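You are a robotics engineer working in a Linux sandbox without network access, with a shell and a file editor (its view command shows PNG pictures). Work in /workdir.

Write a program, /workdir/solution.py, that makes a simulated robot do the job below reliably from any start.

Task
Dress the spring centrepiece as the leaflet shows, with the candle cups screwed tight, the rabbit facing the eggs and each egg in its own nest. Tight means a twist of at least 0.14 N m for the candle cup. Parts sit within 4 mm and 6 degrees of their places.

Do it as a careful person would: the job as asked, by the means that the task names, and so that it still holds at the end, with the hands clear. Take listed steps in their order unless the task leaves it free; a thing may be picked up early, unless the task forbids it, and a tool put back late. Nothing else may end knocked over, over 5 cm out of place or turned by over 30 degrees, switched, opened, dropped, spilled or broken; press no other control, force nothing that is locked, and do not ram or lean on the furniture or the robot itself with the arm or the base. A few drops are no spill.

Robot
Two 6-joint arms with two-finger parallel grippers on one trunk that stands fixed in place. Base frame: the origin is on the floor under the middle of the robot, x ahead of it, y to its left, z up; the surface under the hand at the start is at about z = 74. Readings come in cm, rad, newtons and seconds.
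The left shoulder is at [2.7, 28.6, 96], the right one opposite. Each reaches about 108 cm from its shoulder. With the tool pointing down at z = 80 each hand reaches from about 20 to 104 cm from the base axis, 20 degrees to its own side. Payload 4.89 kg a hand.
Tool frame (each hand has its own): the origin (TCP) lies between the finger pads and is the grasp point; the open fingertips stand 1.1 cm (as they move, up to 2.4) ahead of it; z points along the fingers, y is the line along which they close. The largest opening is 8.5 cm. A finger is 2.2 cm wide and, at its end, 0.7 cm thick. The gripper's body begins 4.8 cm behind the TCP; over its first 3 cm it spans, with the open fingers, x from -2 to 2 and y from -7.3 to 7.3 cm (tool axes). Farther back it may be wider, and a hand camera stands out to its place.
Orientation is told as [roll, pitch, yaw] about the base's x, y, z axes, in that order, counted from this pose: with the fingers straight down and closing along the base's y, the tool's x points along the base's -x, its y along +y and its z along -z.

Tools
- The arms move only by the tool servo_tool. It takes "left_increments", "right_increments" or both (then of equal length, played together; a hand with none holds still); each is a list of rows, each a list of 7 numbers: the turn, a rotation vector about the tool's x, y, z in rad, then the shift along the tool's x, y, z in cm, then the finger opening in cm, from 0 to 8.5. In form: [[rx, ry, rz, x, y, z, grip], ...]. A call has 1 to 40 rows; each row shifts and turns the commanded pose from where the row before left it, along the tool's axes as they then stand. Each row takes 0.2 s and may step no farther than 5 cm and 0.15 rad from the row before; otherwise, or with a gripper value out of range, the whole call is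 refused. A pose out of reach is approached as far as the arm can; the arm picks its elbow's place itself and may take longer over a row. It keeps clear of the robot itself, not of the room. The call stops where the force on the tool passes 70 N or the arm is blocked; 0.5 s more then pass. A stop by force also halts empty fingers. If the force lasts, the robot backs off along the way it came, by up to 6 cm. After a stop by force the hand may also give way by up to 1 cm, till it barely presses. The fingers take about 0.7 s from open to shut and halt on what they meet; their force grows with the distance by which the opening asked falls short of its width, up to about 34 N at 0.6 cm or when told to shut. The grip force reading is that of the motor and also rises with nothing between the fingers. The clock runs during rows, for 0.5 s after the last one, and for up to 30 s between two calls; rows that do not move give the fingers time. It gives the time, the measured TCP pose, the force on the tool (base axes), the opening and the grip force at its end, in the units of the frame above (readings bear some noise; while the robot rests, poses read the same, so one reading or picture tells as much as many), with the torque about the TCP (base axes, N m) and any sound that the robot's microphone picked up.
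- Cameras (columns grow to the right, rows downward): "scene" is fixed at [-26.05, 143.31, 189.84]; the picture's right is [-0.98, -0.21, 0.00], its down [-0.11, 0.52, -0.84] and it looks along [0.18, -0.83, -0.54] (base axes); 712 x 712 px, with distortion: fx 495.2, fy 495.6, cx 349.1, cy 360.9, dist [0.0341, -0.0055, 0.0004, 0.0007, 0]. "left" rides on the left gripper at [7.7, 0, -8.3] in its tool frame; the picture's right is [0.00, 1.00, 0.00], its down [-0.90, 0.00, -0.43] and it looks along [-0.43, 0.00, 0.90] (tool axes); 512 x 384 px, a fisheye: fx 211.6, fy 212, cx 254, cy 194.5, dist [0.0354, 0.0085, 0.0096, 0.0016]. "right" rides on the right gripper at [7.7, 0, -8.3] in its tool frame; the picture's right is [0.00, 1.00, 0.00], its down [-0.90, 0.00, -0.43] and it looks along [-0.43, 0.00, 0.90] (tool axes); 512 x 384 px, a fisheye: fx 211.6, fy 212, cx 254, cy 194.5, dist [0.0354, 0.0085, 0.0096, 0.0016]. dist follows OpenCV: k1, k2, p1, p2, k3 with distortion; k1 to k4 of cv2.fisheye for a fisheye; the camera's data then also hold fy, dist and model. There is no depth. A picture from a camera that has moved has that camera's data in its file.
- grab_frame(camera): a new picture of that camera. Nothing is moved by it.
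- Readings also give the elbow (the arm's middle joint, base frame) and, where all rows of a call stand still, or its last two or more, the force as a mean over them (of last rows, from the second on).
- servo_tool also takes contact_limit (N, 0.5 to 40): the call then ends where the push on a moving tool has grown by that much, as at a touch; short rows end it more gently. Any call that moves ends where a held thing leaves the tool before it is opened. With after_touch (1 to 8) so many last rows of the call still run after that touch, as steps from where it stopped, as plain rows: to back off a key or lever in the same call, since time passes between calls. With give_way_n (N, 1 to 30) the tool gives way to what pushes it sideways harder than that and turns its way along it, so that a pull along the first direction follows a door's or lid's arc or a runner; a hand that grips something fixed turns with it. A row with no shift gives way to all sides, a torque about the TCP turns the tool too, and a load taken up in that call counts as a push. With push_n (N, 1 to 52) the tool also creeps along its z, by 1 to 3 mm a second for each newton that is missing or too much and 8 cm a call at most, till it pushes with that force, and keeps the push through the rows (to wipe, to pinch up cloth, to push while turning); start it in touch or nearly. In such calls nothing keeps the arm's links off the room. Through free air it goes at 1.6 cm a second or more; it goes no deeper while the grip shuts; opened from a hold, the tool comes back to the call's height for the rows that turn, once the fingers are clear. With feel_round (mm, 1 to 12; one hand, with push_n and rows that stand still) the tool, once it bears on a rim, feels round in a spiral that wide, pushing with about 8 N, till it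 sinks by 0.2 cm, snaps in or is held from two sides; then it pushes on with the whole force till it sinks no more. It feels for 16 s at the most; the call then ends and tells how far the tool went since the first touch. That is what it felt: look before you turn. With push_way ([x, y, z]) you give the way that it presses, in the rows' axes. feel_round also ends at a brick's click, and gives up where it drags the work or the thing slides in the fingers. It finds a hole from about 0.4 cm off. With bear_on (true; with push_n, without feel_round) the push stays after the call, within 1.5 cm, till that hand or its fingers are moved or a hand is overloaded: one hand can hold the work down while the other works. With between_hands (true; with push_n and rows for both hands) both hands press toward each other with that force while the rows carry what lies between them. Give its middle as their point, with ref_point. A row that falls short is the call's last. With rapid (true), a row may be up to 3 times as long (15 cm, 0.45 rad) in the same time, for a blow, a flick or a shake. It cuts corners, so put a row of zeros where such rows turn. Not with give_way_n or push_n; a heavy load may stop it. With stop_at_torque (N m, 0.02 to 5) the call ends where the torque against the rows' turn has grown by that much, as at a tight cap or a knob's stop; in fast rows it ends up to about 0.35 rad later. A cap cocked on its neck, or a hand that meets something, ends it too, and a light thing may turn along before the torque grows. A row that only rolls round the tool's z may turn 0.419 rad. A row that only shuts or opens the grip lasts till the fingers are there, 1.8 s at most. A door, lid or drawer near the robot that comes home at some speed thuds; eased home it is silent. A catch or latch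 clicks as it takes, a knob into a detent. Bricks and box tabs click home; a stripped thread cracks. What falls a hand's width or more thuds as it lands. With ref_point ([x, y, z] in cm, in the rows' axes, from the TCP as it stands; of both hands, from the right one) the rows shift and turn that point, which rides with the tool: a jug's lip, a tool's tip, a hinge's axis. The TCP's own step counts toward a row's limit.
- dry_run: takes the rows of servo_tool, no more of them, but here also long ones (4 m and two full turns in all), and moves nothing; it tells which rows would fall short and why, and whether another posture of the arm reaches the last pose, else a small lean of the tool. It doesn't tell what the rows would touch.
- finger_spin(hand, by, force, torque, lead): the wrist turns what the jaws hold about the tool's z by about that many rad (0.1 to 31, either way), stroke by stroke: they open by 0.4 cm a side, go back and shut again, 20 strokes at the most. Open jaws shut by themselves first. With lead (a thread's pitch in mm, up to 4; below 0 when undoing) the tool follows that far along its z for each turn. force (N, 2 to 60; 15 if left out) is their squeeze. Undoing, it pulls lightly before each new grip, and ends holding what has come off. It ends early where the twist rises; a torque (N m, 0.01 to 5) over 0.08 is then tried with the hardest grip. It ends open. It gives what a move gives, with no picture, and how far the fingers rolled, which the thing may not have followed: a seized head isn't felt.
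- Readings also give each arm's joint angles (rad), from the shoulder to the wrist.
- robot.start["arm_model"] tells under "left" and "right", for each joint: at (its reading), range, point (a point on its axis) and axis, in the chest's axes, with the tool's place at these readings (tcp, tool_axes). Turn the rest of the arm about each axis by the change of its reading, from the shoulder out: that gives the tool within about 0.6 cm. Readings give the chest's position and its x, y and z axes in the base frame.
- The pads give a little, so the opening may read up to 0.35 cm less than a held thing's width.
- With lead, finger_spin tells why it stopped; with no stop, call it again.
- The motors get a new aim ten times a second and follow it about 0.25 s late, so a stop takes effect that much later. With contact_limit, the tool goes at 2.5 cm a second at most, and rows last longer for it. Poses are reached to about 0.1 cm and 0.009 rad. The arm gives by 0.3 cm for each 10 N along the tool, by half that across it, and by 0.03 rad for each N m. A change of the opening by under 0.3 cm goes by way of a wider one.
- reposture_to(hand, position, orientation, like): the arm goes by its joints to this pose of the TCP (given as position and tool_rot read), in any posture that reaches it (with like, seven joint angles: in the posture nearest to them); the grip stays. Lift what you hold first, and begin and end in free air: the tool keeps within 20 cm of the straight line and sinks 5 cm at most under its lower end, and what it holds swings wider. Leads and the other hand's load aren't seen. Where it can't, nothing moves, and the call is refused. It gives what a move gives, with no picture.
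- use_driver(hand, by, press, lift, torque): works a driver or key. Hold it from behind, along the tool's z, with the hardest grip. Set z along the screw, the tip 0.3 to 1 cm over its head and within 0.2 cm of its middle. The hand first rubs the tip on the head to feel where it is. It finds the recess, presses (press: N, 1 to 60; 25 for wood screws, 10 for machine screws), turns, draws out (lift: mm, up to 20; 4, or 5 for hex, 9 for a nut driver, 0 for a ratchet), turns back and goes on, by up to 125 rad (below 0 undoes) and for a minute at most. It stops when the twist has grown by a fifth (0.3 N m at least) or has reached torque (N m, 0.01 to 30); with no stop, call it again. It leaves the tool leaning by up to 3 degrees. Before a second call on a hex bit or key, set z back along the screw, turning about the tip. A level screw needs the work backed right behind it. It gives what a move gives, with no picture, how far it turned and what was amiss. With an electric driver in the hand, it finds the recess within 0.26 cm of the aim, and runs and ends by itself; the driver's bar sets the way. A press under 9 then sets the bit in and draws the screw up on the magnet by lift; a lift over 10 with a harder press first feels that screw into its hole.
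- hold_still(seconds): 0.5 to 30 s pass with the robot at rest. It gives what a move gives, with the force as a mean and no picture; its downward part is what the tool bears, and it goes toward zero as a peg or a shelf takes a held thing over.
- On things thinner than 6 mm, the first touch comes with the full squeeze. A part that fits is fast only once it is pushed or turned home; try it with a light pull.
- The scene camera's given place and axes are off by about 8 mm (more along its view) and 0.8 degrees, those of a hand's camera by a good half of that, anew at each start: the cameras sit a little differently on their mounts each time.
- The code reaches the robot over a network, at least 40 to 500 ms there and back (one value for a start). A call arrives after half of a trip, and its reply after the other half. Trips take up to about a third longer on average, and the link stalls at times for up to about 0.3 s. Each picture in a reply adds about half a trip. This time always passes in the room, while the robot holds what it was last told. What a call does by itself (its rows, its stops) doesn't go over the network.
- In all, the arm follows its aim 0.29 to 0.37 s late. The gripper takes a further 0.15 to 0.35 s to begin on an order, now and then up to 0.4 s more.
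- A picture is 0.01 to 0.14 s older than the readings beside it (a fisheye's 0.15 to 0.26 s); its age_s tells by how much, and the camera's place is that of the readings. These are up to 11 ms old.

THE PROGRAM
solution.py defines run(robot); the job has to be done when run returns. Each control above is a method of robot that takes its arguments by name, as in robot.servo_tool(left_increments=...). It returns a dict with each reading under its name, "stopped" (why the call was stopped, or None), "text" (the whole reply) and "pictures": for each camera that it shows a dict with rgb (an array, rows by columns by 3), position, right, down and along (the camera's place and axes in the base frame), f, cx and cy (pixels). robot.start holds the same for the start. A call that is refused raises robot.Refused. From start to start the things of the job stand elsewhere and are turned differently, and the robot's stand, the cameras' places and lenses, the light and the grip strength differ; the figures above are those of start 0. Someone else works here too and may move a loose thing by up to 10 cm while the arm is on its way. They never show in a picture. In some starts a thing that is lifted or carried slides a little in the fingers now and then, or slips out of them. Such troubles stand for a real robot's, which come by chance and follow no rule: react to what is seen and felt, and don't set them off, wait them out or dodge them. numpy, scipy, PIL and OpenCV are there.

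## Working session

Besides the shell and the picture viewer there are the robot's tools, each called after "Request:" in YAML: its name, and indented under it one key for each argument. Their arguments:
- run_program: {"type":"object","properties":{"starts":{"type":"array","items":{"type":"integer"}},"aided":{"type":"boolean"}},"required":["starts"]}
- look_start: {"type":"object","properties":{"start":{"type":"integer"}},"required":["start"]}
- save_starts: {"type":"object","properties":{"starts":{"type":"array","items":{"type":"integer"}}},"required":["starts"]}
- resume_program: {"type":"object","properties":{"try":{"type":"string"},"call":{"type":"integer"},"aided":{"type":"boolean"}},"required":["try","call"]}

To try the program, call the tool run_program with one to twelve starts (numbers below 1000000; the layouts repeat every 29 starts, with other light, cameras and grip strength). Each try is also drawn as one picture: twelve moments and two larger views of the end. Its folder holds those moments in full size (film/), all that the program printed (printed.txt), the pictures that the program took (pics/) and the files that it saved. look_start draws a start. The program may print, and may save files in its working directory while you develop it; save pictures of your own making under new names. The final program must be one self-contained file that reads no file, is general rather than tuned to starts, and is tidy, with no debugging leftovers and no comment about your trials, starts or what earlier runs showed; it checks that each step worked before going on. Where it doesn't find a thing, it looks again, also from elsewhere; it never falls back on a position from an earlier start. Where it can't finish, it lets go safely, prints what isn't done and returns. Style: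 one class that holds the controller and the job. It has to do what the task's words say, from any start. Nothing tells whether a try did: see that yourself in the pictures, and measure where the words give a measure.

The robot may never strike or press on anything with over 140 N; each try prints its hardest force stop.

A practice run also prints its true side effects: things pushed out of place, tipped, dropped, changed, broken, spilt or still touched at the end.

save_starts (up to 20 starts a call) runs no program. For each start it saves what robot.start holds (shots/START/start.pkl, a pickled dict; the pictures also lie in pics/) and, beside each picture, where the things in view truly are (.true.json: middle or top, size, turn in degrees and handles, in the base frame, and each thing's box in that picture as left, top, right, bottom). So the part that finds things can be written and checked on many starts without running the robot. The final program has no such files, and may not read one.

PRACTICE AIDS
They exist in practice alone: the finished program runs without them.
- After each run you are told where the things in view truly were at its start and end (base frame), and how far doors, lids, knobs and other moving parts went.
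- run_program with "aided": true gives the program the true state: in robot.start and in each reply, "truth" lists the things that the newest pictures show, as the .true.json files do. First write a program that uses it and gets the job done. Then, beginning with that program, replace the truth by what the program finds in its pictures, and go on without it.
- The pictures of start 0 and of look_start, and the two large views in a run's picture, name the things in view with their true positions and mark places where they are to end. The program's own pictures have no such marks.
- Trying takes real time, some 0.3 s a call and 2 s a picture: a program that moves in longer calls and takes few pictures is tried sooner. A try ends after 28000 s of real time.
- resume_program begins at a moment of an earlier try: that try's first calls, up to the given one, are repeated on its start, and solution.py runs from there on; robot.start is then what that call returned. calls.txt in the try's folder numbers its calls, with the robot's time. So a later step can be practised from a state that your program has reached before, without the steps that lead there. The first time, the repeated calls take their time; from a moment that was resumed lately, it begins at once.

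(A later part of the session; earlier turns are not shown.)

```bash
cd /workdir && sed -n 272,300p src/s_job.py; cat src/a_head.py src/b_shapes.py src/b_things.py
```

```text
        for view in views:
            rings = find_rings(view, self.bed, 0.45, 0.0)
            rims = [carried(self.bed, lathe([(radius, BED_TOP)], 6) + [a, b, 0]) for a, b, radius in RINGS[rings.numbers]]
            clear = np.array([not hidden(view.pose[:3, 3], rim, blockers).any() for rim in rims], bool)
            sightings.append((view, Record(numbers=np.array(rings.numbers, int)[clear], pixels=rings.pixels[clear])))
        if sum(len(rings.numbers) for _, rings in sightings) >= 5:
            moved = lambda p: nudged(self.bed, [p[0], p[1], 0, 0, 0, p[2] / 12])
            errors = lambda p: np.concatenate([10 * p] + [ring_errors(view, rings, moved(p)) for view, rings in sightings])
            self.move_bed(moved(least_squares(errors, np.zeros(3), loss="soft_l1", f_scale=0.5).x))

    def move_bed(self, pose):
        for thing in self.things:
            if thing.place:
                thing.pose = pose @ inv(self.bed) @ thing.pose
        self.bed = pose

    def fit_held(self, views):
        """See how the held thing really sits in the fingers."""
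        thing, tool = self.held.thing, self.tool(self.held.hand)
        kind, blockers = thing.kind, as_blockers(self.known(thing))
        fitted = lambda pose, tilting: fit(kind, pose, views, [0.6, 0.3, 0.6] + [tilting] * 3, blockers, axes=tool[:3, :3])
        found = fitted(thing.pose, 0.15)
        if found.score < 0.55:
            slid = [shifted(nudged(tool, [0, 0, 0, 0, angle, 0]) @ self.held.pose, -down * UP)
                    for angle in (-0.6, -0.4, -0.2, 0, 0.2, 0.4, 0.6) for down in (0, 0.9)]
            found = max([found] + [fitted(pose, 0.15) for pose in slid], key=lambda found: found.merit)
        if twist(aligned(kind, found.pose, thing.pose), found.pose) < kind.wobble:
            found = fitted(thing.pose, 0.002)
        if found.score > 0.4:
"""Dress the spring centrepiece as its leaflet shows.

Both hand cameras are calibrated on the ringed holes of the moss bed. Every part is found by fitting its outline to
the pictures, taken with a grasp that is planned for reach and clearance, looked at in the fingers, set down by
touch and looked at once more in its place. Lengths are in cm, angles in rad, forces in N.
"""
import itertools
from types import SimpleNamespace as Record

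import cv2
import numpy as np
from numpy.linalg import inv
from scipy.optimize import least_squares, linear_sum_assignment
from scipy.spatial import ConvexHull, cKDTree
from scipy.spatial.distance import cdist
from scipy.spatial.transform import Rotation

UP = np.array([0.0, 0.0, 1.0])
DOWN = np.diag([-1.0, 1.0, -1.0])
HANDS = ("left", "right")
SIDE = {"left": 1, "right": -1}
OTHER = {"left": "right", "right": "left"}


# ---------------------------------------------------------------- geometry

def unit(v):
    v = np.asarray(v, float)
    return v / (np.linalg.norm(v, axis=-1, keepdims=True) + 1e-12)


def turn(vector):
    return cv2.Rodrigues(np.asarray(vector, float))[0]


def turn_vector(matrix):
    return Rotation.from_matrix(matrix).as_rotvec()


def yawed(angle):
    return turn(UP * angle)


def wrapped(angle):
    return (angle + np.pi) % (2 * np.pi) - np.pi


def swing(a, b):
    """The shortest turn from direction a to direction b, as a rotation vector."""
    normal = np.cross(a, b)
    return unit(normal) * np.arctan2(np.linalg.norm(normal), np.dot(a, b))


def frame(place, axes=None):
    pose = np.eye(4)
    pose[:3, 3] = place
    if axes is not None:
        pose[:3, :3] = axes
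    return pose


def carried(pose, points):
    return np.asarray(points, float) @ pose[:3, :3].T + pose[:3, 3]


def shifted(pose, by):
    return frame(by) @ pose


def nudged(pose, step):
    """The pose shifted and turned in its own axes."""
    return pose @ frame(step[:3], turn(step[3:6]))


def pointing(place, yaw=0.0, pitch=0.0):
    """A tool pose with the fingers down, pitched about their closing line and then yawed."""
    return frame(place, yawed(yaw) @ turn([0, pitch, 0]) @ DOWN)


def heading(pose):
    return np.arctan2(pose[1, 0], pose[0, 0])


def lean(pose):
    return np.arccos(np.clip(pose[2, 2], -1, 1))


def twist(a, b):
    return np.linalg.norm(turn_vector(a[:3, :3].T @ b[:3, :3]))


def gap(a, b):
    return np.linalg.norm(a[:3, 3] - b[:3, 3])


def grid(*axes):
    return np.stack(np.meshgrid(*axes, indexing="ij"), -1)


def lathe(profile, n=32):
    """Points on a body of revolution about z; the profile lists (radius, height)."""
    a = np.arange(n) * 2 * np.pi / n
    return np.vstack([np.c_[r * np.cos(a), r * np.sin(a), np.full(n, z)] for r, z in profile])


def ovoid(centre, radii, pitch=0.0):
    ball = lathe([(np.sin(a), np.cos(a)) for a in np.linspace(0, np.pi, 13)], 20)
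    return (ball * radii) @ turn([0, pitch, 0]).T + centre


def block(x, y, z):
    return grid(x, y, z).reshape(-1, 3).astype(float)


def inside(polygon, points, margin=0.0):
    edge = np.roll(polygon, -1, 0) - polygon
    out = unit(np.c_[edge[:, 1], -edge[:, 0]])
    return (points @ out.T - (polygon * out).sum(1)).max(1) < margin


# ---------------------------------------------------------------- the bed and the hand

BED_TOP = 2.83
RINGS = np.array([(a, side * b, radius) for side in (1, -1) for a, b, radius in [
    (7.88, 15.2, 0.52), (7.88, 6.8, 0.52), (7.88, 4.2, 0.52), (3.49, 14.9, 0.62), (-6.6, 14.9, 0.62),
    (-2.0, 12.2, 0.84), (-2.81, 6.25, 0.84), (-6.6, 9.39, 1.93), (-6.6, 3.12, 1.93)]] + [(2.18, 0, 3.08)])


def fingertip(width):
    """How far the fingertips stand ahead of the TCP at this opening."""
    return np.sqrt(5.7 ** 2 - (width / 2 - 0.55) ** 2) - 3.25


def gripper_pieces(width):
    """Convex pieces of the gripper that its own camera can see, in the tool frame."""
    tip, y = fingertip(width), width / 2
    pieces = [block([-2.1, 2.1], np.linspace(-2.6, 2.6, 5), [-4.8, -8])]
    for s in (1, -1):
        knuckle = block([-1.6, 1.6], [s * y, s * (y + 2.3)], [tip - 3.9, tip - 5])
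        pieces.append(np.vstack([block([-1.15, 1.15], [s * y, s * (y + 0.8)], [tip]),
                                 block([-1.15, 1.15], [s * y, s * (y + 1.5)], [tip - 1.2, tip - 4.2])]))
        pieces.append(np.vstack([knuckle, block([-2, 2], s * np.linspace(1.5, 7.3, 4), [-6.8])]))
        pieces.append(block([-2, 2], s * np.linspace(1.5, 7.5, 4), [-6.8, -9.5]))
    return pieces


# ---------------------------------------------------------------- the things

# Shades of each material from dark to light, as they look when the table's wood has its middle shade.
TINTS = {
    "wood": [(120, 82, 50), (197, 145, 93), (252, 205, 145)],
    "moss": [(75, 90, 35), (135, 153, 65), (190, 205, 100)],
    "paper": [(150, 135, 125), (215, 205, 205), (250, 250, 250)],
    "paint": [(135, 112, 96), (211, 200, 200), (250, 245, 245)],
    "wax": [(140, 108, 82), (238, 212, 188), (255, 250, 235)],
    "brass": [(75, 52, 20), (150, 105, 35), (249, 200, 92), (250, 250, 190), (245, 250, 250)],
    "fur": [(62, 38, 22), (112, 70, 40), (160, 108, 72)],
    "turf": [(70, 66, 42), (139, 133, 99)],
    "bark": [(70, 44, 25), (120, 80, 54)],
    "box": [(28, 36, 16), (62, 82, 30), (100, 130, 68)],
    "leaf": [(45, 54, 20), (100, 105, 41)],
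    "carrot": [(115, 48, 16), (190, 95, 42), (250, 150, 85)],
    "twine": [(85, 65, 45), (165, 130, 92)],
    "pink": [(160, 78, 70), (255, 171, 191)],
    "blue": [(85, 95, 100), (140, 185, 232)],
    "yellow": [(170, 120, 27), (250, 222, 96)],
    "green": [(115, 125, 62), (182, 231, 154)],
}


def skin(pieces, step):
    """Points about a step apart on the faces of these convex pieces."""
    points = []
    for piece in pieces:
        faces = ConvexHull(piece).equations
        nodes = block(*[np.linspace(a, b, int((b - a) / step) + 2) for a, b in zip(piece.min(0), piece.max(0))])
        out = nodes @ faces[:, :3].T + faces[:, 3]
        near = np.abs(out.max(1)) < 0.55 * step
        points.append((nodes - faces[out.argmax(1), :3] * out.max(1)[:, None])[near])
    return np.vstack(points)


def grasps(point, width, backs, tilts, yaws=(0,), skews=(0,), spare=1.0, cost=0.0):
    """Ways to grip a thing at a point: the TCP stays back from it, and the tool tilts either way from the thing's axis."""
    return [Record(tool=nudged(pointing(point, yaw, np.radians(tilt)), [0, 0, -back, 0, 0, skew]), point=point,
                   width=width, opening=width + spare, cost=cost + abs(back - backs[0]) + abs(skew))
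            for yaw, back, skew, tilt in itertools.product(yaws, backs, skews, sorted({*tilts, *np.negative(tilts)}))]


def make_kind(name, pieces, tints, core, holds=(), turns=24, rims=(), roam=1.2, rests=(), racked=0.0, seat=0.0,
              mouth=BED_TOP, wobble=0.02):
    """A kind of thing: convex pieces about its lowest point, with z up as it stands in the bed.

    core is a point well inside its main colour, and roam how far that colour's peak may lie from it. turns tells
    how many turns about z look alike, rims are rings seen inside its outline, rests the ways in which it may lie.
    Its lowest point waits at the height racked, meets its place at mouth and ends at seat. wobble is how far a
    fitted lean may be off.
    """
    corners = np.vstack(pieces)
    middle = (corners.min(0) + corners.max(0)) / 2
    radius = np.linalg.norm(corners - middle, axis=1).max()
    return Record(name=name, pieces=pieces, tints=tints, core=np.array(core, float), holds=holds, turns=turns,
                  rims=list(rims), roam=roam, rests=[turn(rest) for rest in rests], racked=racked, seat=seat, mouth=mouth,
                  wobble=wobble, middle=middle, radius=radius, corners=corners, cloud=skin(pieces, max(0.6, radius / 28)))


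def rabbit_pieces():
    pair = lambda x, y, z, radii, pitch: [ovoid([x, s * y, z], radii, pitch) for s in (1, -1)]
    body = [lathe([(2.73, 0), (2.73, 1.17)]), ovoid([-0.94, 0, 3.61], [2.73, 2.21, 2.48]),
            ovoid([0.22, 0, 5.91], [1.67, 1.62, 2.42], 0.1), ovoid([-3.64, 0, 2.42], [0.61, 0.64, 0.66]),
            *pair(-1.12, 1.64, 2.88, [1.92, 1.11, 1.62], 0.05), *pair(1.78, 0.73, 4.68, [0.45, 0.37, 1.37], -0.25)]
    head = [ovoid([0.74, 0, 8.34], [1.79, 1.42, 1.59]), ovoid([2.0, 0, 8.18], [0.89, 0.75, 0.72]),
            *pair(-1.41, 0.92, 8.68, [1.93, 0.47, 0.7], -0.26)]
    return body + [carried(frame([0, -0.08, 0], yawed(0.34)), piece) for piece in head]


def fence_pieces():
    picket = np.vstack([block([-0.4, 0.4], [-0.6, 0.6], [1.6, 6.65]), block([-0.4, 0.4], [0], [7.4])])
    return ([picket + [0, y, 0] for y in (-4.2, -2.1, 0, 2.1, 4.2)]
            + [block([-0.22, 0.22], [-4.95, 4.95], [z, z + 0.8]) for z in (2.5, 5.0)]
            + [lathe([(0.32, 0), (0.32, 1.7)], 12) + [0, y, 0] for y in (-4.2, 4.2)])


def leaflet_pieces():
    side = lambda corners: np.array([(x, y, z) for x, z in corners for y in np.linspace(-20.8, 20.8, 3)])
    return [side([(0, 0), (0.3, 0), (15, 25.7), (15.3, 25.7)]), side([(0.3, 0), (7.5, 12.5), (18.8, 0)])]


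def candle(name, height):
    holds = grasps([0, 0, height - 2], 4.0, (0, 1.2), (0, 15, 30, 45, 60))
    return make_kind(name, [lathe([(2.0, 0), (2.0, height)])], ["wax"], [0, 0, height / 2], holds, roam=2.0,
                     rests=[LYING], seat=4.67, mouth=6.15)


def egg(colour):
    profile = [(0.57, 0), (1.04, 0.3), (1.47, 0.8), (1.63, 1.4), (1.68, 2), (1.63, 2.6), (1.48, 3.2), (1.22, 3.8),
               (0.87, 4.3), (0.38, 4.6), (0.05, 4.7)]
    holds = grasps([0, 0, 2.1], 3.35, (1.65, 1.3), (0, 15, 30, 45, 60))
    return make_kind(colour + " egg", [lathe(profile)], [colour], [0, 0, 2.2], holds, rests=[LYING], seat=1.7, wobble=0.08)


LYING = [0, np.pi / 2, 0]
TALL, SHORT = candle("tall candle", 10.5), candle("short candle", 7.0)
GREEN, YELLOW, BLUE, PINK = (egg(colour) for colour in ("green", "yellow", "blue", "pink"))
BALL = make_kind("boxwood ball", [ovoid([0, 0, 5.8], 1.85), lathe([(0.4, 0), (0.4, 4.2)], 12)], ["box", "bark"], [0, 0, 5.8],
                 grasps([0, 0, 5.8], 3.6, (1.2, 1.55), (0, 20, 35, 45, 55, 70, 90, 120))
                 + grasps([0, 0, 5.8], 3.6, (1.4,), (70, 90), skews=(0.6, -0.6))
                 + grasps([0, 0, 5.8], 3.6, (1.8,), (90,), skews=(0, 0.3, -0.3), spare=0.7, cost=3.0)
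                 + grasps([0, 0, 2.6], 0.8, (1.5, 1.95), (90,), spare=0.7, cost=1.5),
                 roam=0.8, rests=[[0, tilt, 0] for tilt in (1.57, 0.75, 1.3, 1.85, 2.35)], racked=0.8, seat=1.0)
CARROT = make_kind("carrot", [lathe([(0.3, 0), (0.69, 2), (0.85, 3.5), (0.91, 4.4), (0.78, 5.0)], 16),
                              lathe([(0.25, 5), (0.58, 7.35)], 12)], ["carrot", "leaf"], [0, 0, 3.7],
                   grasps([0, 0, 4.3], 1.8, (1.1, 1.9, 2.5), (0, 15, 30, 45, 60)), rests=[LYING], racked=0.8, seat=1.0)
CUP = make_kind("candle cup", [lathe([(2.4, 1.35), (2.53, 1.6), (2.53, 3.2)]), lathe([(1.45, 0), (1.45, 0.4), (0.8, 1.35)])],
                ["brass"], [0, 0, 2.2], grasps([0, 0, 2.4], 5.0, (0.45, 1.2), (0, 15, 30, 45, 60)),
                rims=[lathe([ring]) for ring in ((2.53, 3.2), (2.13, 3.1), (2.13, 1.77))], roam=1.6,
                rests=[[0, 0.9, 0], LYING, [0, np.pi, 0]], seat=3.33, mouth=4.1, wobble=0.04)
RABBIT = make_kind("rabbit", rabbit_pieces(), ["fur", "turf"], [-0.4, 0, 4.8],
                   grasps([0.6, 0, 6.2], 3.35, (1.2,), (0, 15, 30, 45), (0, np.pi), spare=2.4), turns=1, roam=2.0,
                   rests=[[1.57, 0, 0], [-1.57, 0, 0], [0, -1.3, 0], LYING], seat=1.9)
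FENCE = make_kind("fence", fence_pieces(), ["paint"], [0, 0, 4.5],
                  grasps([0, 0, 5.5], 0.8, (1.5,), (0, 15, 30, 45), (np.pi / 2,), spare=1.2), turns=2, roam=3.6,
                  rests=[LYING], racked=1.0, seat=1.2)
SPOOL = make_kind("spool", [lathe([(3.2, 0), (4.0, 1.2), (4.0, 5.8), (3.2, 7.0)])], ["twine"], [0, 0, 3.5], roam=2.0)
LEAFLET = make_kind("leaflet", leaflet_pieces(), ["paper"], [3, 0, 4], turns=1)
BED = make_kind("bed", [block([-10.3, 10.3], [-18.3, 18.3], [0, BED_TOP])], ["carrot", "moss"], [0, 0, 2], turns=1)

# The leaflet's steps in their order: what goes where on the bed (ahead of its middle, to the left) and facing how.
STEPS = [(CUP, 2.4, -7.8, 0), (CUP, 2.4, 7.8, 0),
         (FENCE, 7.88, -11, 0), (FENCE, 7.88, 0, 0), (FENCE, 7.88, 11, 0),
         (RABBIT, 2.18, 0, np.pi),
         (CARROT, -2.0, 12.2, 0), (CARROT, -2.81, 6.25, 0), (CARROT, -2.81, -6.25, 0), (CARROT, -2.0, -12.2, 0),
         (BALL, 3.49, 14.9, 0), (BALL, 3.49, -14.9, 0), (BALL, -6.6, 14.9, 0), (BALL, -6.6, -14.9, 0),
         (GREEN, -6.6, -9.39, 0), (YELLOW, -6.6, -3.12, 0), (BLUE, -6.6, 3.12, 0), (PINK, -6.6, 9.39, 0),
         (SHORT, 2.4, -7.8, 0), (TALL, 2.4, 7.8, 0)]
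STOCK = [(SPOOL, 1), (CARROT, 4), (BALL, 4), (GREEN, 1), (YELLOW, 1), (BLUE, 1), (PINK, 1), (FENCE, 3), (RABBIT, 1),
         (TALL, 1), (SHORT, 1), (CUP, 2)]
```

```bash
cd /workdir && cat src/c_cam.py src/d_fit.py
```

```text
# ---------------------------------------------------------------- pictures

TONE_SPREAD = np.float32([0.16, 0.08, 0.08])


def project(view, points):
    """Pixel of each point in a fisheye picture."""
    d = (np.asarray(points, float) - view.pose[:3, 3]) @ view.pose[:3, :3]
    r = np.hypot(d[..., 0], d[..., 1]) + 1e-9
    t = np.minimum(np.arctan2(r, d[..., 2]), 1.5)
    t2, k = t * t, view.dist
    scale = t * (1 + t2 * (k[0] + t2 * (k[1] + t2 * (k[2] + t2 * k[3])))) / r
    return view.centre + view.focal * d[..., :2] * scale[..., None]


def sample(image, pixels):
    """Bilinear samples of an image, zero outside it."""
    flat = np.asarray(pixels, np.float32).reshape(-1, 2)
    padded = np.zeros((1024 * (len(flat) // 1024 + 1), 2), np.float32)
    padded[:len(flat)] = flat
    out = cv2.remap(image, padded.reshape(-1, 1024, 2), None, cv2.INTER_LINEAR)
    return out.reshape((-1,) + image.shape[2:])[:len(flat)].reshape(np.shape(pixels)[:-1] + image.shape[2:])


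def silhouette(view, pieces, grow=0):
    """Mask of the pixels that these convex point sets cover."""
    mask = np.zeros(view.rgb.shape[:2], np.uint8)
    for piece in pieces:
        hull = cv2.convexHull(project(view, piece).astype(np.float32))
        cv2.fillConvexPoly(mask, np.round(hull * 8).astype(np.int32), 1, shift=3)
    if grow:
        mask = cv2.dilate(mask, cv2.getStructuringElement(cv2.MORPH_ELLIPSE, (2 * grow + 1,) * 2))
    return mask > 0


def tones(rgb):
    """Log brightness and two log colour ratios: their steps don't depend on exposure or colour cast."""
    r, g, b = np.moveaxis(np.log(np.asarray(rgb, np.float32) + 25), -1, 0)
    return np.stack([(r + 2 * g + b) / 4, 2.0 * (r - g), 1.2 * (g - b)], -1)


def make_view(picture, hand, mount, grippers):
    """A picture with its camera, its tones balanced on the table's wood and the pixels that no gripper covers."""
    tool = grippers[hand][0]
    view = Record(hand=hand, tool=tool, pose=tool @ mount, picture=picture, grippers=grippers, maps={},
                  rgb=picture["rgb"], dist=picture["dist"], centre=np.array([picture["cx"], picture["cy"]]),
                  focal=np.array([picture["f"], picture["fy"]]))
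    rows, columns = view.rgb.shape[:2]
    free = np.linalg.norm(grid(np.arange(rows), np.arange(columns))[..., ::-1] - view.centre, axis=2) < 0.48 * columns
    free[[0, 1, -2, -1]] = False
    pieces = [carried(pose, piece) for pose, width in grippers.values() for piece in gripper_pieces(width)]
    ahead = [piece for piece in pieces if (unit(piece - view.pose[:3, 3]) @ view.pose[:3, 2]).max() > 0.3]
    view.free = (free & ~silhouette(view, ahead, 2)).astype(np.uint8)
    view.tones = tones(cv2.GaussianBlur(view.rgb.astype(np.float32), (0, 0), 0.6))
    off = (view.tones - tones(TINTS["wood"][1]))[::2, ::2][view.free[::2, ::2] > 0]
    woody = off[(np.abs(off) < [0.7, 0.16, 0.14]).all(1)]
    if len(woody) > 600:
        view.tones -= np.median(woody, 0) * [0.8, 1, 1]
    return view


def sees(view, points):
    return sample(view.free, project(view, points)) > 0


def nearness(view, tint):
    """For each pixel, how near its tones come to the shades of a material."""
    if tint not in view.maps:
        shades = tones(TINTS[tint]) / TONE_SPREAD
        pixels = view.tones / TONE_SPREAD
        least = np.inf
        for a, b in zip(shades, shades[1:]):
            along = (pixels - a) @ unit(b - a).astype(np.float32)
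            past = along - np.clip(along, 0, np.linalg.norm(b - a))
            least = np.minimum(least, np.square(pixels - a) @ np.ones(3, np.float32) - along ** 2 + past ** 2)
        view.maps[tint] = ((1 + least / 4) ** -3).astype(np.float16)
    return view.maps[tint].astype(np.float32)


def likeness(view, tints):
    """For each pixel, from 0 to 255: whether it shows one of these materials rather than table or moss."""
    key = tuple(tints)
    if key not in view.maps:
        own = np.max([nearness(view, tint) for tint in tints], 0)
        view.maps[key] = (255 * own / (own + nearness(view, "wood") + nearness(view, "moss") + 0.04)).astype(np.uint8)
    return view.maps[key]


def peak_offset(a, b, c):
    """Where the parabola through three samples peaks, from the middle one."""
    return np.clip(0.5 * (a - c) / np.minimum(a - 2 * b + c, -1e-6), -1, 1)


def find_rings(view, bed, reach, sweep):
    """The bed's cream rings near a guess of its pose: their numbers and pixels, and the pose that they suggest."""
    res = 12
    half = np.array([12.0, 19.0]) + reach + 18 * sweep
    flat = grid(*[np.arange(-h, h, 1 / res) for h in half], [BED_TOP])[:, :, 0]
    pixels = project(view, carried(bed, flat))
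    light = sample(view.rgb.astype(np.float32) @ np.float32([1, 0, 1]), pixels)
    seen = sample(view.free, pixels).astype(np.float32)
    maps = {}
    for radius in set(RINGS[:, 2]):
        n = int((radius + 0.35) * res)
        d = np.linalg.norm(grid(*[np.arange(-n, n + 1) / res] * 2), axis=2)
        ring = np.exp(-0.5 * ((d - radius) / 0.13) ** 2).astype(np.float32)
        match = np.pad(cv2.matchTemplate(light, ring, cv2.TM_CCOEFF_NORMED), n)
        maps[radius] = np.maximum(match, 0) * (cv2.blur(seen, (2 * n + 1,) * 2) > 0.97)
    broad = {radius: cv2.dilate(m, np.ones((3, 3))) for radius, m in maps.items()}
    shifts = grid(*[np.arange(-reach, reach + 0.01, 0.15)] * 2).reshape(-1, 2)
    best = (-1.0, 0.0, None)
    for angle in np.arange(-sweep, sweep + 0.001, 0.012):
        spots = RINGS[:, :2] @ yawed(angle)[:2, :2].T + half
        total = sum(sample(broad[r], ((spot + shifts) * res)[:, ::-1]) ** 2 for spot, r in zip(spots, RINGS[:, 2]))
        if total.max() > best[0]:
            best = (total.max(), angle, shifts[total.argmax()])
    moved = frame([*best[2], 0], yawed(best[1]))
    numbers, found = [], []
    for k, (a, b, radius) in enumerate(RINGS):
        i, j = np.round((carried(moved, [a, b, 0])[:2] + half) * res).astype(int)
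        window = maps[radius][i - 5:i + 6, j - 5:j + 6]
        u, v = np.unravel_index(window.argmax(), window.shape)
        if window[u, v] > 0.55 and 0 < u < 10 and 0 < v < 10 and window[u - 1:u + 2, v - 1:v + 2].min() > 0:
            spot = [i - 5 + u + peak_offset(*window[u - 1:u + 2, v]), j - 5 + v + peak_offset(*window[u, v - 1:v + 2])]
            numbers.append(k)
            found.append([*(np.array(spot) / res - half), BED_TOP])
    return Record(numbers=numbers, pixels=project(view, carried(bed, np.reshape(found, (-1, 3)))), bed=bed @ moved)


def ring_errors(view, rings, bed):
    spots = np.c_[RINGS[rings.numbers, :2], np.full(len(rings.numbers), BED_TOP)]
    return (project(view, carried(bed, spots)) - rings.pixels).ravel()


def find_bed(view, height):
    """Rings of the largest green patch in the picture."""
    flat = grid(np.arange(20, 120, 0.5), np.arange(-70, 70, 0.5), [height + BED_TOP])[:, :, 0]
    r, g, b = sample(view.rgb, project(view, flat)).transpose(2, 0, 1)
    green = ((g > 0.98 * r) & (g > 1.3 * b + 5) & sees(view, flat)).astype(np.uint8)
    count, labels, stats, _ = cv2.connectedComponentsWithStats(cv2.morphologyEx(green, cv2.MORPH_OPEN, np.ones((3, 3))))
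    if count < 2:
        return None
    patch = flat[labels == 1 + stats[1:, cv2.CC_STAT_AREA].argmax()][:, :2]
    centre, size, angle = cv2.minAreaRect(patch.astype(np.float32))
    angle = np.radians(angle) + (np.pi / 2 if size[0] > size[1] else 0)
    options = [find_rings(view, frame([*centre, height], yawed(angle + k)), 5.0, 0.12) for k in (0, np.pi)]
    best = max(options, key=lambda rings: len(rings.numbers))
    return best if len(best.numbers) >= 8 else None


def calibrate(views, mounts, bed, reach, sweep):
    """The cameras' mounts and the bed's pose that best explain the rings, and how many rings each camera saw."""
    sightings = [(view, find_rings(view, bed, reach, sweep)) for view in views]
    sightings = [(view, rings) for view, rings in sightings if len(rings.numbers) > 3]
    slack = np.array([1, 1, 1, 0.02, 0.02, 0.02] * 2 + [3, 3, 0.1, 0.1])

    def unpack(p):
        return ({hand: nudged(mounts[hand], p[6 * i:6 * i + 6]) for i, hand in enumerate(HANDS)},
                nudged(bed, [*p[12:15], 0, 0, p[15]]))

    def errors(p):
        tried, pose = unpack(p)
        for view, _ in sightings:
            view.pose = view.tool @ tried[view.hand]
        return np.concatenate([0.3 * p / slack] + [ring_errors(view, rings, pose) for view, rings in sightings])

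    solved = least_squares(errors, np.zeros(16), loss="soft_l1", f_scale=0.3, x_scale=slack).x
    return (*unpack(solved), [sum(len(rings.numbers) for view, rings in sightings if view.hand == hand) for hand in HANDS])


# ---------------------------------------------------------------- outlines

NOTHING = np.zeros((0, 4))


def outline(kind, pose, eye, step=0.3):
    """Points on a thing's outline as seen from the eye, and the outline's normals, in the base frame."""
    eye = (eye - pose[:3, 3]) @ pose[:3, :3]
    depth = np.linalg.norm(kind.middle - eye)
    look = (kind.middle - eye) / depth
    across = unit(np.cross(look, [0.31, 0.57, 0.76]))
    plane = np.array([across, np.cross(look, across)]).T
    flatten = lambda p: (p - eye) @ plane * depth / np.maximum((p - eye) @ look, 1.0)[:, None]
    hulls, ends, owners = [], [], []
    for i, piece in enumerate(kind.pieces + kind.rims):
        flat = flatten(piece)
        order = cv2.convexHull(flat.astype(np.float32), returnPoints=False)[:, 0]
        hulls.append(flat[order])
        loop = piece[np.append(order, order[0])]
        run = np.append(0, np.cumsum(np.linalg.norm(np.diff(flat[np.append(order, order[0])], axis=0), axis=1)))
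        n = max(4, int(run[-1] / step))
        at = np.interp((np.arange(n) + 0.5) * run[-1] / n, run, np.arange(len(run)))
        ends.append(np.c_[loop[at.astype(int)], loop[at.astype(int) + 1], at % 1])
        owners += [i] * n
    ends, owners = np.vstack(ends), np.array(owners)
    a, b = ends[:, :3], ends[:, 3:6]
    points = a + (b - a) * ends[:, 6:]
    flat, keep = flatten(points), np.ones(len(points), bool)
    for i, hull in enumerate(hulls[:len(kind.pieces)]):
        keep &= (owners == i) | (owners >= len(kind.pieces)) | ~inside(hull, flat, 0.05)
    if kind.rims:
        keep &= (owners < len(hulls) - 1) | inside(hulls[-2], flat, -0.12)
    return carried(pose, points[keep]), unit(np.cross(b - eye, a - eye))[keep] @ pose[:3, :3].T


def hidden(eye, points, spheres):
    """Which of the points lie behind any of the spheres (x, y, z, radius)."""
    rays, to = unit(points - eye), spheres[:, :3] - eye
    far = np.linalg.norm(to, axis=1) + 1e-6
    axis = unit(rays.mean(0))
    cone = np.arccos(np.clip((rays @ axis).min(), -1, 1)) + np.arcsin(np.minimum(spheres[:, 3] / far, 1))
    near = to @ axis > far * np.cos(np.minimum(cone, np.pi))
    along = rays @ to[near].T
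    return ((far[near] ** 2 - along ** 2 < spheres[near, 3] ** 2) & (along > 0)
            & (along < np.linalg.norm(points - eye, axis=1)[:, None] - 0.8)).any(1)


def find_edges(view, kind, points, normals, reach):
    """For each outline point: how far out along its normal the picture has an edge, how clear it is, and px per cm."""
    pixels = project(view, points)
    way = (project(view, points + 0.02 * normals) - pixels) / 0.02
    scale = np.linalg.norm(way, axis=1) + 1e-6
    span = max(2.0, reach * np.median(scale))
    t = np.arange(-int(2 * span) - 5, int(2 * span) + 4) / 2
    lines = pixels[:, None] + t[:, None] * unit(way)[:, None]
    line = sample(view.tones, lines)
    jump = np.linalg.norm(line[:, 6:] - line[:, 2:-4], axis=2)
    own = 0.35 + 0.65 * np.minimum(sample(likeness(view, kind.tints), lines)[:, 1:-7] / 130, 1)
    t = t[4:-2]
    peak = (jump[:, 1:-1] >= jump[:, 2:]) & (jump[:, 1:-1] > jump[:, :-2])
    merit = np.sqrt(jump[:, 1:-1]) * peak * own * np.exp(-0.5 * (t[1:-1] / span * 1.3) ** 2)
    rows, k = np.arange(len(points)), merit.argmax(1)
    a, b, c = (jump[rows, k + i] for i in range(3))
    clear = np.clip((b - 0.03) / 0.12, 0, 1) * (merit.max(1) > 0) * own[rows, k]
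    return (t[k + 1] + 0.5 * peak_offset(a, b, c)) / scale, clear, scale


def draw_to_edges(kind, pose, views, slack, blockers, floor, reaches, axes):
    """Move an outline onto the edges in the pictures, looking for them within each of the reaches in turn."""
    moved = np.zeros(6)
    for reach in reaches:
        middle = carried(pose, kind.middle)
        normal, pull = np.diag(1 / np.square(slack)), -moved / np.square(slack)
        hits = shown = merit = 0.0
        for view in views:
            eye = view.pose[:3, 3]
            points, normals = outline(kind, pose, eye, max(0.3, kind.radius / 25))
            visible = sees(view, points) & (points[:, 2] > floor) & ~hidden(eye, points, blockers)
            if visible.sum() < 6:
                continue
            out, clear, scale = find_edges(view, kind, points[visible], normals[visible], reach)
            rows = np.c_[normals @ axes, np.cross(points - middle, normals) @ axes][visible]
            noise = np.hypot(0.5 / scale, 0.06 + kind.radius / 300)
            weight = clear / (1 + (out / np.maximum(noise, 0.5 * reach)) ** 2) ** 2 / noise ** 2 / 3
            normal, pull = normal + rows.T @ (rows * weight[:, None]), pull + rows.T @ (weight * out)
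            matched = clear * np.exp(-0.5 * (out / (1.5 * noise)) ** 2)
            hits, shown = hits + matched.sum() / len(points), shown + visible.mean()
            merit += (matched - 0.3).sum()
        step = np.linalg.solve(normal, pull)
        moved += step
        pose = frame(middle + axes @ step[:3], turn(axes @ step[3:])) @ shifted(pose, -middle)
    return Record(pose=pose, score=hits / max(shown, 0.4), shown=shown, merit=merit, views=views)


def fit(kind, pose, views, slack, blockers=NOTHING, floor=-np.inf, reach=0.8, axes=np.eye(3)):
    """Fit a thing's outline to pictures. slack: how far it may shift along the axes and turn about them."""
    reaches = [reach] + [r for r in (1.2, 0.8, 0.5, 0.3, 0.2, 0.15) if kind.radius / 60 < r < reach]
    fits = [draw_to_edges(kind, pose, views, slack, blockers, floor, reaches, axes)]
    if kind.rims:
        # Rings inside one another can settle a wall's thickness off, so start again all round.
        fits += [draw_to_edges(kind, shifted(fits[0].pose, by), views, slack, blockers, floor, (0.25, 0.2, 0.15), axes)
                 for by in lathe([(0.38, 0)], 6)]
    found = max(fits, key=lambda found: found.merit)
    if kind.turns == 24:
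        axis = found.pose[:3, 2]
        spin = np.arctan2(axis[1], axis[0]) if lean(found.pose) > 0.15 else 0.0
        found.pose = frame(found.pose[:3, 3], turn(swing(UP, axis)) @ yawed(spin))
    return found


def sweep(kind, pose, views, shifts, band):
    """The shift at which the outline best parts the thing's colours from others: that contrast, and the pose."""
    total = np.zeros(len(shifts))
    for view in views:
        points, normals = outline(kind, pose, view.pose[:3, 3], max(0.5, kind.radius / 12))
        visible = sees(view, points)
        if visible.sum() > 5:
            pixels = project(view, points[visible])
            slopes = project(view, points[visible, None] + np.eye(3)) - pixels[:, None]
            out = band * np.einsum("nk,nkp->np", normals[visible], slopes)
            pixels = (pixels + np.tensordot(shifts, slopes, (1, 1))).astype(np.float32)
            inner, outer = (sample(likeness(view, kind.tints), pixels + s * out.astype(np.float32)) for s in (-1, 1))
            total += (inner.sum(1) - 0.8 * outer.sum(1)) / 255
    return total.max(), shifted(pose, shifts[total.argmax()])


def best_views(views, point, count):
    """The nearest views that have this point in the picture."""
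    around = point + 1.5 * np.vstack([np.eye(3), -np.eye(3)])
    rank = lambda view: np.linalg.norm(view.pose[:3, 3] - point) / (sees(view, around).mean() + 0.01)
    return [view for view in sorted(views, key=rank)[:count] if sees(view, around).any()]
```

```bash
cd /workdir && cat src/e_find.py src/f_arm.py src/g_room.py
```

```text
# ---------------------------------------------------------------- finding things

def evidence(views, spots, blur=0.7):
    """A function that tells, for each spot, how well the pictures agree that a material is there."""
    pixels = [project(view, spots).astype(np.float32) for view in views]
    weights = [(sample(view.free, p) * (40 / np.linalg.norm(spots - view.pose[:3, 3], axis=-1)) ** 3).astype(np.float32)
               for view, p in zip(views, pixels)]
    sigmas = [blur * view.focal[0] / (view.pose[2, 3] - spots[..., 2].mean()) for view in views]
    return lambda picture: sum(w * sample(cv2.GaussianBlur(picture(view).astype(np.float32), (0, 0), sigma), p)
                               for view, p, w, sigma in zip(views, pixels, weights, sigmas)) / (sum(weights) + 0.1)


def find_table(views, height):
    """The lowest and the highest corner of the wooden table top."""
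    spots = grid(np.arange(10, 135, 0.5), np.arange(-100, 100, 0.5), [height])[:, :, 0]
    wood = evidence(views, spots, 0.3)(lambda view: nearness(view, "wood")) > 0.25
    _, labels, stats, _ = cv2.connectedComponentsWithStats(
        cv2.morphologyEx(wood.astype(np.uint8), cv2.MORPH_OPEN, np.ones((5, 5))))
    patch = spots[np.isin(labels, 1 + np.flatnonzero(stats[1:, cv2.CC_STAT_AREA] > 600))]
    return (patch.min(0), patch.max(0)) if len(patch) else None


def find_leaflet(views, bed):
    """The leaflet's stand, which faces the robot from behind the bed."""
    shifts = block(np.arange(9, 36, 0.8), np.arange(-14, 14, 0.8), [0])
    _, pose = max((sweep(LEAFLET, frame(bed[:3, 3], yawed(yaw)), views, shifts, 1.0) for yaw in (-0.06, 0, 0.06)),
                  key=lambda trial: trial[0])
    return fit(LEAFLET, pose, views, [2, 2, 0.01, 0.001, 0.001, 0.1], reach=2.0)


def over_table(view, table, leaflet):
    """Mask of the pixels that show the table top or what is on it, without the leaflet."""
    if "table" not in view.maps:
        corners = block(*np.transpose(table)[:2], table[0][2:])[[0, 1, 3, 2, 0]]
        border = np.vstack([np.linspace(a, b, 40) for a, b in zip(corners, corners[1:])])
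        mask = cv2.fillPoly(np.zeros_like(view.free), [np.round(project(view, border)).astype(np.int32)], 1)
        view.maps["table"] = mask * view.free * ~silhouette(view, [carried(leaflet, p) for p in LEAFLET.pieces], 3)
    return view.maps["table"]


def postures(kind, fallen):
    """The turns in which a thing may be found: standing, or lying in any of its ways."""
    yaws = np.arange(24) * np.pi / 12
    standing = [yawed(yaw) for yaw in yaws[:24 // kind.turns]]
    lying = [yawed(yaw) @ rest for rest in kind.rests for yaw in yaws[:24 if abs(rest[2, 2]) < 0.99 else 1]]
    return standing + lying if fallen else standing


def refit(kind, pose, views, height, blockers, reach=0.8):
    """Fit a thing that is at rest, making use of the table or the rack where it stands on one."""
    level = pose[2, 3] - height
    standing = lean(pose) < 0.15
    floor = height + BED_TOP if standing and (kind.racked or level > 0.6) else -np.inf
    if standing and abs(level - kind.racked) < 0.6:
        pose = frame([*pose[:2, 3], height + kind.racked], yawed(heading(pose)))
        tilting = 0.02 if kind.racked else 0.001
        return fit(kind, pose, views, [2, 2, 0.01, tilting, tilting, 0.5], blockers, floor, reach)
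    return fit(kind, pose, views, [2, 2, 0.5, 0.2, 0.2, 0.5], blockers, floor, reach)


def recognise(kind, spot, fallen, views, height, blockers):
    """The best fit of a thing whose core lies near the spot: first roughly, then about the core that was found."""
    views = best_views(views, spot, 3)
    best = Record(pose=frame(spot - kind.core), score=0.0, shown=0.0, merit=0.0, views=views)
    for roam, offset in ((kind.roam, 0.0), (0.4, 0.13)):
        step = max(0.4, roam / 7)
        across = np.arange(-roam, roam + 0.01, step)
        trials = []
        for axes in yawed(offset) @ postures(kind, fallen):
            pose = frame(spot - axes @ kind.core, axes)
            foot = carried(pose, kind.corners)[:, 2].min() - height
            levels = (0, 0.9, 1.8, 2.7) if fallen else (kind.racked,)
            levels = [level - foot for level in levels if abs(level - foot) < roam + (0.6 if fallen else 2.5)]
            if levels:
                trials.append(sweep(kind, pose, views, block(across, across, levels), max(0.3, 0.6 * step)))
        for contrast, pose in sorted(trials, key=lambda trial: -trial[0])[:3]:
            found = refit(kind, pose, views, height, blockers, 2.5 * step) if contrast > 2 else best
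            best = found if found.merit > best.merit else best
        spot = carried(best.pose, kind.core)
        if not 0.3 < best.score < 0.78 or len(trials) == 1:
            break
    return best


def as_blockers(things):
    """Spheres that stand for these things where they may hide something."""
    clouds = [np.c_[carried(thing.pose, thing.kind.cloud), np.full(len(thing.kind.cloud), 0.45)] for thing in things]
    return np.vstack([NOTHING] + clouds)


def search(kind, count, fallen, views, spots, strength, height, known):
    """The best fits of up to count things of a kind, tried where its colour is strongest and no known thing is."""
    blockers = as_blockers(known)
    taken = cKDTree(np.vstack([blockers[:, :3], -UP]))
    spots, strength = spots[strength > 0.15], strength[strength > 0.15]
    strength[taken.query(spots, distance_upper_bound=1.6)[0] < 1.5] = 0
    fits = []
    for _ in range(count + 8):
        if not strength.any() or sum(found.score > 0.68 for found in fits) >= count:
            break
        spot = spots[strength.argmax()]
        found = recognise(kind, spot, fallen, views, height, blockers)
        strength[np.linalg.norm((spots - spot)[:, :2], axis=1) < 2.5] = 0
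        core = carried(found.pose, kind.core)
        if found.score > 0.5 and taken.query(core)[0] > 1.2:
            footprint = cKDTree(carried(found.pose, kind.cloud)[:, :2])
            strength[footprint.query(spots[:, :2], distance_upper_bound=1.6)[0] < 1.5] = 0
            rivals = [other for other in fits if np.linalg.norm(carried(other.pose, kind.core) - core) < 2.5]
            fits = [other for other in fits if all(other is not rival for rival in rivals)]
            fits.append(max(rivals + [found], key=lambda found: found.merit))
    return sorted(fits, key=lambda found: -found.score)[:count]


# ---------------------------------------------------------------- reach

def arm_geometry(start, hand):
    """Link lengths of an arm, from the robot's own model of it."""
    model = start["arm_model"][hand]
    joints = np.array(model["point"]) + start["chest position"]
    side, tool_z = np.array(model["axis"][1]), np.array(model["tool_axes"][2])
    wrist_axis = np.array(model["axis"][5])
    wrist = abs((joints[6] - joints[5]) @ wrist_axis)
    centre = joints[6] - tool_z * ((joints[6] - joints[5]) @ tool_z)
    upper, fore = (np.linalg.norm(np.cross(joints[b] - joints[a], side)) for a, b in ((1, 3), (3, 4)))
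    return Record(root=np.r_[joints[0, :2], joints[1, 2]], offset=(centre - joints[0]) @ side, upper=upper, fore=fore,
                  wrist=wrist, tool=(np.array(model["tcp"]) + start["chest position"] - centre) @ tool_z)


def posture(arm, poses):
    """The elbow-up posture for each tool pose: whether it is well within the joints' ranges, and its links."""
    poses = np.asarray(poses)
    z = poses[..., :3, 2]
    centre = poses[..., :3, 3] - arm.tool * z
    w = centre - arm.root
    radius = np.hypot(w[..., 0], w[..., 1])
    azimuth = np.arctan2(w[..., 1], w[..., 0]) - np.arcsin(np.clip(arm.offset / radius, -1, 1))
    out = np.stack([np.cos(azimuth), np.sin(azimuth), 0 * azimuth], -1)
    side = np.cross(UP, out)
    link = unit(np.cross(z, side))
    q = w - arm.wrist * link
    ahead = (q * out).sum(-1)
    span = np.hypot(ahead, q[..., 2])
    roll = np.arctan2(-(poses[..., :3, 1] * link).sum(-1), -(poses[..., :3, 0] * link).sum(-1))
    fine = ((span > 24) & (span < arm.upper + arm.fore - 0.9) & (ahead > 14) & (np.abs(roll) < 2.9)
            & (np.abs((z * side).sum(-1)) < 0.9))
    rise = np.arctan2(q[..., 2], ahead) + np.arccos(np.clip(
        (span ** 2 + arm.upper ** 2 - arm.fore ** 2) / (2 * span * arm.upper), -1, 1))
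    elbow = arm.root + arm.upper * (np.cos(rise)[..., None] * out + np.sin(rise)[..., None] * UP)
    first = arm.root + q - arm.offset * side
    joints = [centre, centre - arm.wrist * link, first] + [first + k * (elbow - first) for k in (0.2, 0.4, 0.6, 0.8, 1)]
    return Record(fine=fine, span=span, roll=roll, yaw=azimuth + roll, joints=np.stack(joints, -2))


def between(arm, a, b, step=3.5, turn_step=0.12):
    """Poses from a (left out) to b on a straight line, rolling the way that the wrist allows."""
    tilts = [swing(-UP, pose[:3, 2]) for pose in (a, b)]
    yaws = []
    for pose, tilt in zip((a, b), tilts):
        near = posture(arm, pose).yaw
        yaws.append(near + wrapped(heading(turn(-tilt) @ pose[:3, :3] @ DOWN) - near))
    turning = np.linalg.norm(tilts[1] - tilts[0]) + abs(yaws[1] - yaws[0])
    n = int(max(1, np.ceil(gap(a, b) / step), np.ceil(turning / turn_step)))
    mix = lambda u, v, k: u + (v - u) * k / n
    return [frame(mix(a[:3, 3], b[:3, 3], k), turn(mix(*tilts, k)) @ yawed(mix(*yaws, k)) @ DOWN)
            for k in range(1, n + 1)]


# ---------------------------------------------------------------- room to move

def solid(pose, low, high):
    """A box between two corners, in the axes of a pose."""
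    low, high = np.array(low, float), np.array(high, float)
    return Record(inverse=inv(pose @ frame((low + high) / 2)), half=(high - low) / 2)


def furniture(table):
    """The table and what stands round it: the wall, a cabinet with a lamp, a second table and the robot's stand."""
    (front, right, top), (back, left, _) = table
    return [solid(np.eye(4), low, high) for low, high in [
        ([front, -200, 0], [200, left, top]), ([back - 1, -200, 0], [200, 200, 200]),
        ([front + 13, left, 0], [200, 200, top + 13]), ([front + 13, left + 11, 0], [200, 200, 200]),
        ([front, -200, 0], [200, right - 25, top + 25]), ([-50, -60, 0], [17, 60, 83]), ([-50, -15, 0], [14, 15, 200])]]


def racks(things, height):
    """The blocks in which the carrots and the fences wait."""
    boxes = []
    for kind, low, high in ((CARROT, [-10, -8.2, 0], [10, 2.2, 2.5]), (FENCE, [-7.5, -6.2, 0], [7.5, 6.2, 2.6])):
        row = np.array([thing.pose[:2, 3] for thing in things if thing.kind is kind and lean(thing.pose) < 0.15])
        if len(row) > 1:
            along = row[row[:, 0].argmax()] - row[row[:, 0].argmin()]
            boxes.append(solid(frame([*row.mean(0), height], yawed(np.arctan2(along[1], along[0]))), low, high))
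    return boxes


def hand_spheres(width):
    """Spheres (x, y, z, radius) that cover the gripper and its camera, in the tool frame."""
    tip, y = fingertip(width), width / 2
    finger = [(x, y + radius, tip - back, radius) for back, radius, across in (
        (0.33, 0.35, (-0.78, 0, 0.78)), (1.0, 0.55, (-0.6, 0.6)), (1.8, 0.7, (-0.5, 0.5)), (2.7, 0.7, (-0.5, 0.5)),
        (3.6, 0.8, (-0.45, 0.45)), (4.6, 1.15, (-0.5, 0.5))) for x in across]
    finger += [(0, y + 1 + k * (4.5 - y), tip - 4.6 - k * (3.6 + tip), 1.3 + 0.8 * k) for k in (0.35, 0.7, 1)]
    body = [(0, y, -7.1, 2.4) for y in (-2, 0, 2)] + [(0, 0, z, 4.0) for z in (-12, -15.5, -19)]
    camera = [(8.3, 0, -10, 2.8), (5, 0, -11, 2.1), (-4.3, 0, -10, 2.4)]
    return np.vstack([finger, np.multiply(finger, [1, -1, 1, 1]), body, camera])


def posed(poses, spheres):
    """The spheres carried by each of the poses."""
    centres = spheres[..., :3] @ np.swapaxes(poses[..., :3, :3], -1, -2) + poses[..., None, :3, 3]
    return np.concatenate([centres, np.broadcast_to(spheres[..., 3:], centres.shape[:-1] + (1,))], -1)


def arm_spheres(arm, poses, spheres):
    """The same, together with spheres for the wrist and the forearm."""
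    joints = posture(arm, poses).joints
    return np.concatenate([posed(poses, spheres), np.concatenate([joints, np.full_like(joints[..., :1], 6.0)], -1)], -2)


def to_solid(box, points):
    out = np.abs(carried(box.inverse, points)) - box.half
    x, y, z = np.moveaxis(out, -1, 0)
    return np.sqrt(np.square(np.maximum(out, 0)) @ np.ones(3)) + np.minimum(np.maximum(np.maximum(x, y), z), 0)


def room(scene, spheres, favour=1.0, enough=4.0):
    """The least gap between each set of spheres and the scene; gaps to solids count favour times."""
    points, radii = spheres[..., :3].reshape(-1, 3), spheres[..., 3].ravel()
    least = np.full(len(points), enough)
    for group in (radii < 1.5, radii >= 1.5):
        if group.any():
            near, size = points[group], radii[group]
            gaps = scene.tree.query(near, distance_upper_bound=size.max() + enough)[0] - size
            centre = (near.min(0) + near.max(0)) / 2
            for box in scene.solids:
                if to_solid(box, centre) < np.linalg.norm(near.max(0) - centre) + size.max() + enough:
                    gaps = np.minimum(gaps, favour * (to_solid(box, near) - size))
            least[group] = np.minimum(gaps, enough)
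    return least.reshape(spheres.shape[:-1]).min(-1)


def apart(spheres, others):
    """The least gap between each set of spheres and all of the others."""
    others = others.reshape(-1, 4)
    distance = cdist(spheres.reshape(-1, 4)[:, :3], others[:, :3]) - others[:, 3]
    return (distance.min(1).reshape(spheres.shape[:-1]) - spheres[..., 3]).min(-1)


def backed(tool, by):
    return tool @ frame([0, 0, -by])


def within_reach(arm, pose):
    """The pose, drawn toward the arm's root if it lies too far out."""
    while posture(arm, pose).span > arm.upper + arm.fore - 1.5:
        pose = shifted(pose, 0.5 * unit((arm.root - pose[:3, 3]) * [1, 1, 0.2]))
    return pose


def find_route(arm, scene, spheres, start, end, margin, others):
    """The corners of the lowest way up, across and down that keeps the margin to the scene and to other spheres."""
    best, most = None, 0.3
    for lift, bow in sorted(itertools.product(np.arange(0, 36, 1.5), (0, 9, 18)), key=lambda way: way[0] + 0.5 * way[1]):
        level = min(start[2, 3], end[2, 3]) + lift
        corners = [within_reach(arm, shifted(pose, UP * (level - pose[2, 3]))) if level > pose[2, 3] else pose
                   for pose in (start, end)]
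        if bow:
            line = between(arm, *corners)
            corners.insert(1, shifted(line[len(line) // 2], [-bow, 0, 0]))
        across = np.array(corners[:1] + [pose for a, b in zip(corners, corners[1:]) for pose in between(arm, a, b, 1.8)])
        if posture(arm, across[1:]).fine.all():
            least = room(scene, arm_spheres(arm, across, spheres)).min()
            if len(others):
                whole = np.array([*between(arm, start, corners[0]), *across, *between(arm, corners[-1], end)])
                least = min(least, apart(arm_spheres(arm, whole, spheres), others).min())
            if least > most:
                best, most = corners + [end], least
            if least >= margin:
                break
    return best


def aligned(kind, pose, goal):
    """Of the poses that look like the goal, the one nearest to the pose."""
    if kind.turns == 24:
        return frame(goal[:3, 3], turn(swing(pose[:3, 2], goal[:3, 2])) @ pose[:3, :3])
    alike = [goal @ frame([0, 0, 0], yawed(2 * np.pi * k / kind.turns)) for k in range(kind.turns)]
    return max(alike, key=lambda other: np.trace(other[:3, :3].T @ pose[:3, :3]))


def rate_grasps(arms, scene, kind, pose, holds):
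    """For each hand and way to hold a thing at this pose: the best tool pose, its cost and the room round it."""
    alike = np.array([pose @ frame([0, 0, 0], yawed(2 * np.pi * k / kind.turns)) for k in range(kind.turns)])
    numbers = np.repeat(np.arange(len(holds)), len(alike))
    tools = np.concatenate([alike @ hold.tool for hold in holds])
    numbers, tools = numbers[tools[:, 2, 2] < -0.3], tools[tools[:, 2, 2] < -0.3]
    ways = np.stack([tools, backed(tools, 2.5), shifted(tools, 3 * UP), backed(tools, 7), shifted(tools, 6 * UP)], 1)
    costs = {}
    for hand, arm in arms.items():
        stance = posture(arm, ways)
        good = stance.fine.all(1)
        good[good] = room(scene, arm_spheres(arm, tools[good], NOTHING), enough=1.5) > 1
        strain = 0.008 * stance.span[:, 0] + 0.04 * np.maximum(stance.span.max(1) - 76, 0) ** 2 + 0.08 * stance.roll[:, 0] ** 2
        costs[hand] = np.where(good, strain + 2 * np.arccos(np.minimum(-tools[:, 2, 2], 1)) ** 2, np.inf)
    gaps = np.where(np.min(list(costs.values()), 0) < np.inf, 2.0, -1.0)
    spheres = np.array([hand_spheres(hold.opening) for hold in holds])[numbers]
    for stage in range(4):
        good = gaps > -0.5
        gaps[good] = np.minimum(gaps[good], room(scene, posed(ways[good, stage], spheres[good]), 3.0, 2.0))
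    tightness = np.where(gaps > -0.5, 2 * np.maximum(1.4 - gaps, 0) ** 2 + 25 * np.maximum(0.3 - gaps, 0), np.inf)
    rated = {}
    for hand, number in itertools.product(arms, np.unique(numbers)):
        cost = np.where(numbers == number, costs[hand] + tightness + holds[number].cost, np.inf)
        if cost.min() < np.inf:
            rated[hand, number] = Record(tool=tools[cost.argmin()], cost=cost.min(), room=gaps[cost.argmin()])
    return rated


def match_grasps(kind, picks, puts):
    """The cheapest grasp that serves both to pick a thing up and to put it down."""
    plans = [Record(hand=key[0], hold=kind.holds[key[1]], pick=picks[key], put=puts[key],
                    cost=picks[key].cost + puts[key].cost) for key in picks if key in puts]
    return min(plans, key=lambda plan: plan.cost, default=Record(cost=np.inf))


def outlooks(mount, point, rises, distances):
    """Tool poses all round a point with the camera aimed at it."""
    poses = []
    for yaw, rise, distance in itertools.product(np.arange(24) * np.pi / 12, rises, distances):
        tool = pointing([0, 0, 0], yaw, rise - np.arcsin(mount[2, 2]))
        camera = tool @ mount
        poses.append(shifted(tool, point - distance * camera[:3, 2] - camera[:3, 3]))
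    return np.array(poses)
```

View /workdir/runs/014_start3/sheet0.jpg

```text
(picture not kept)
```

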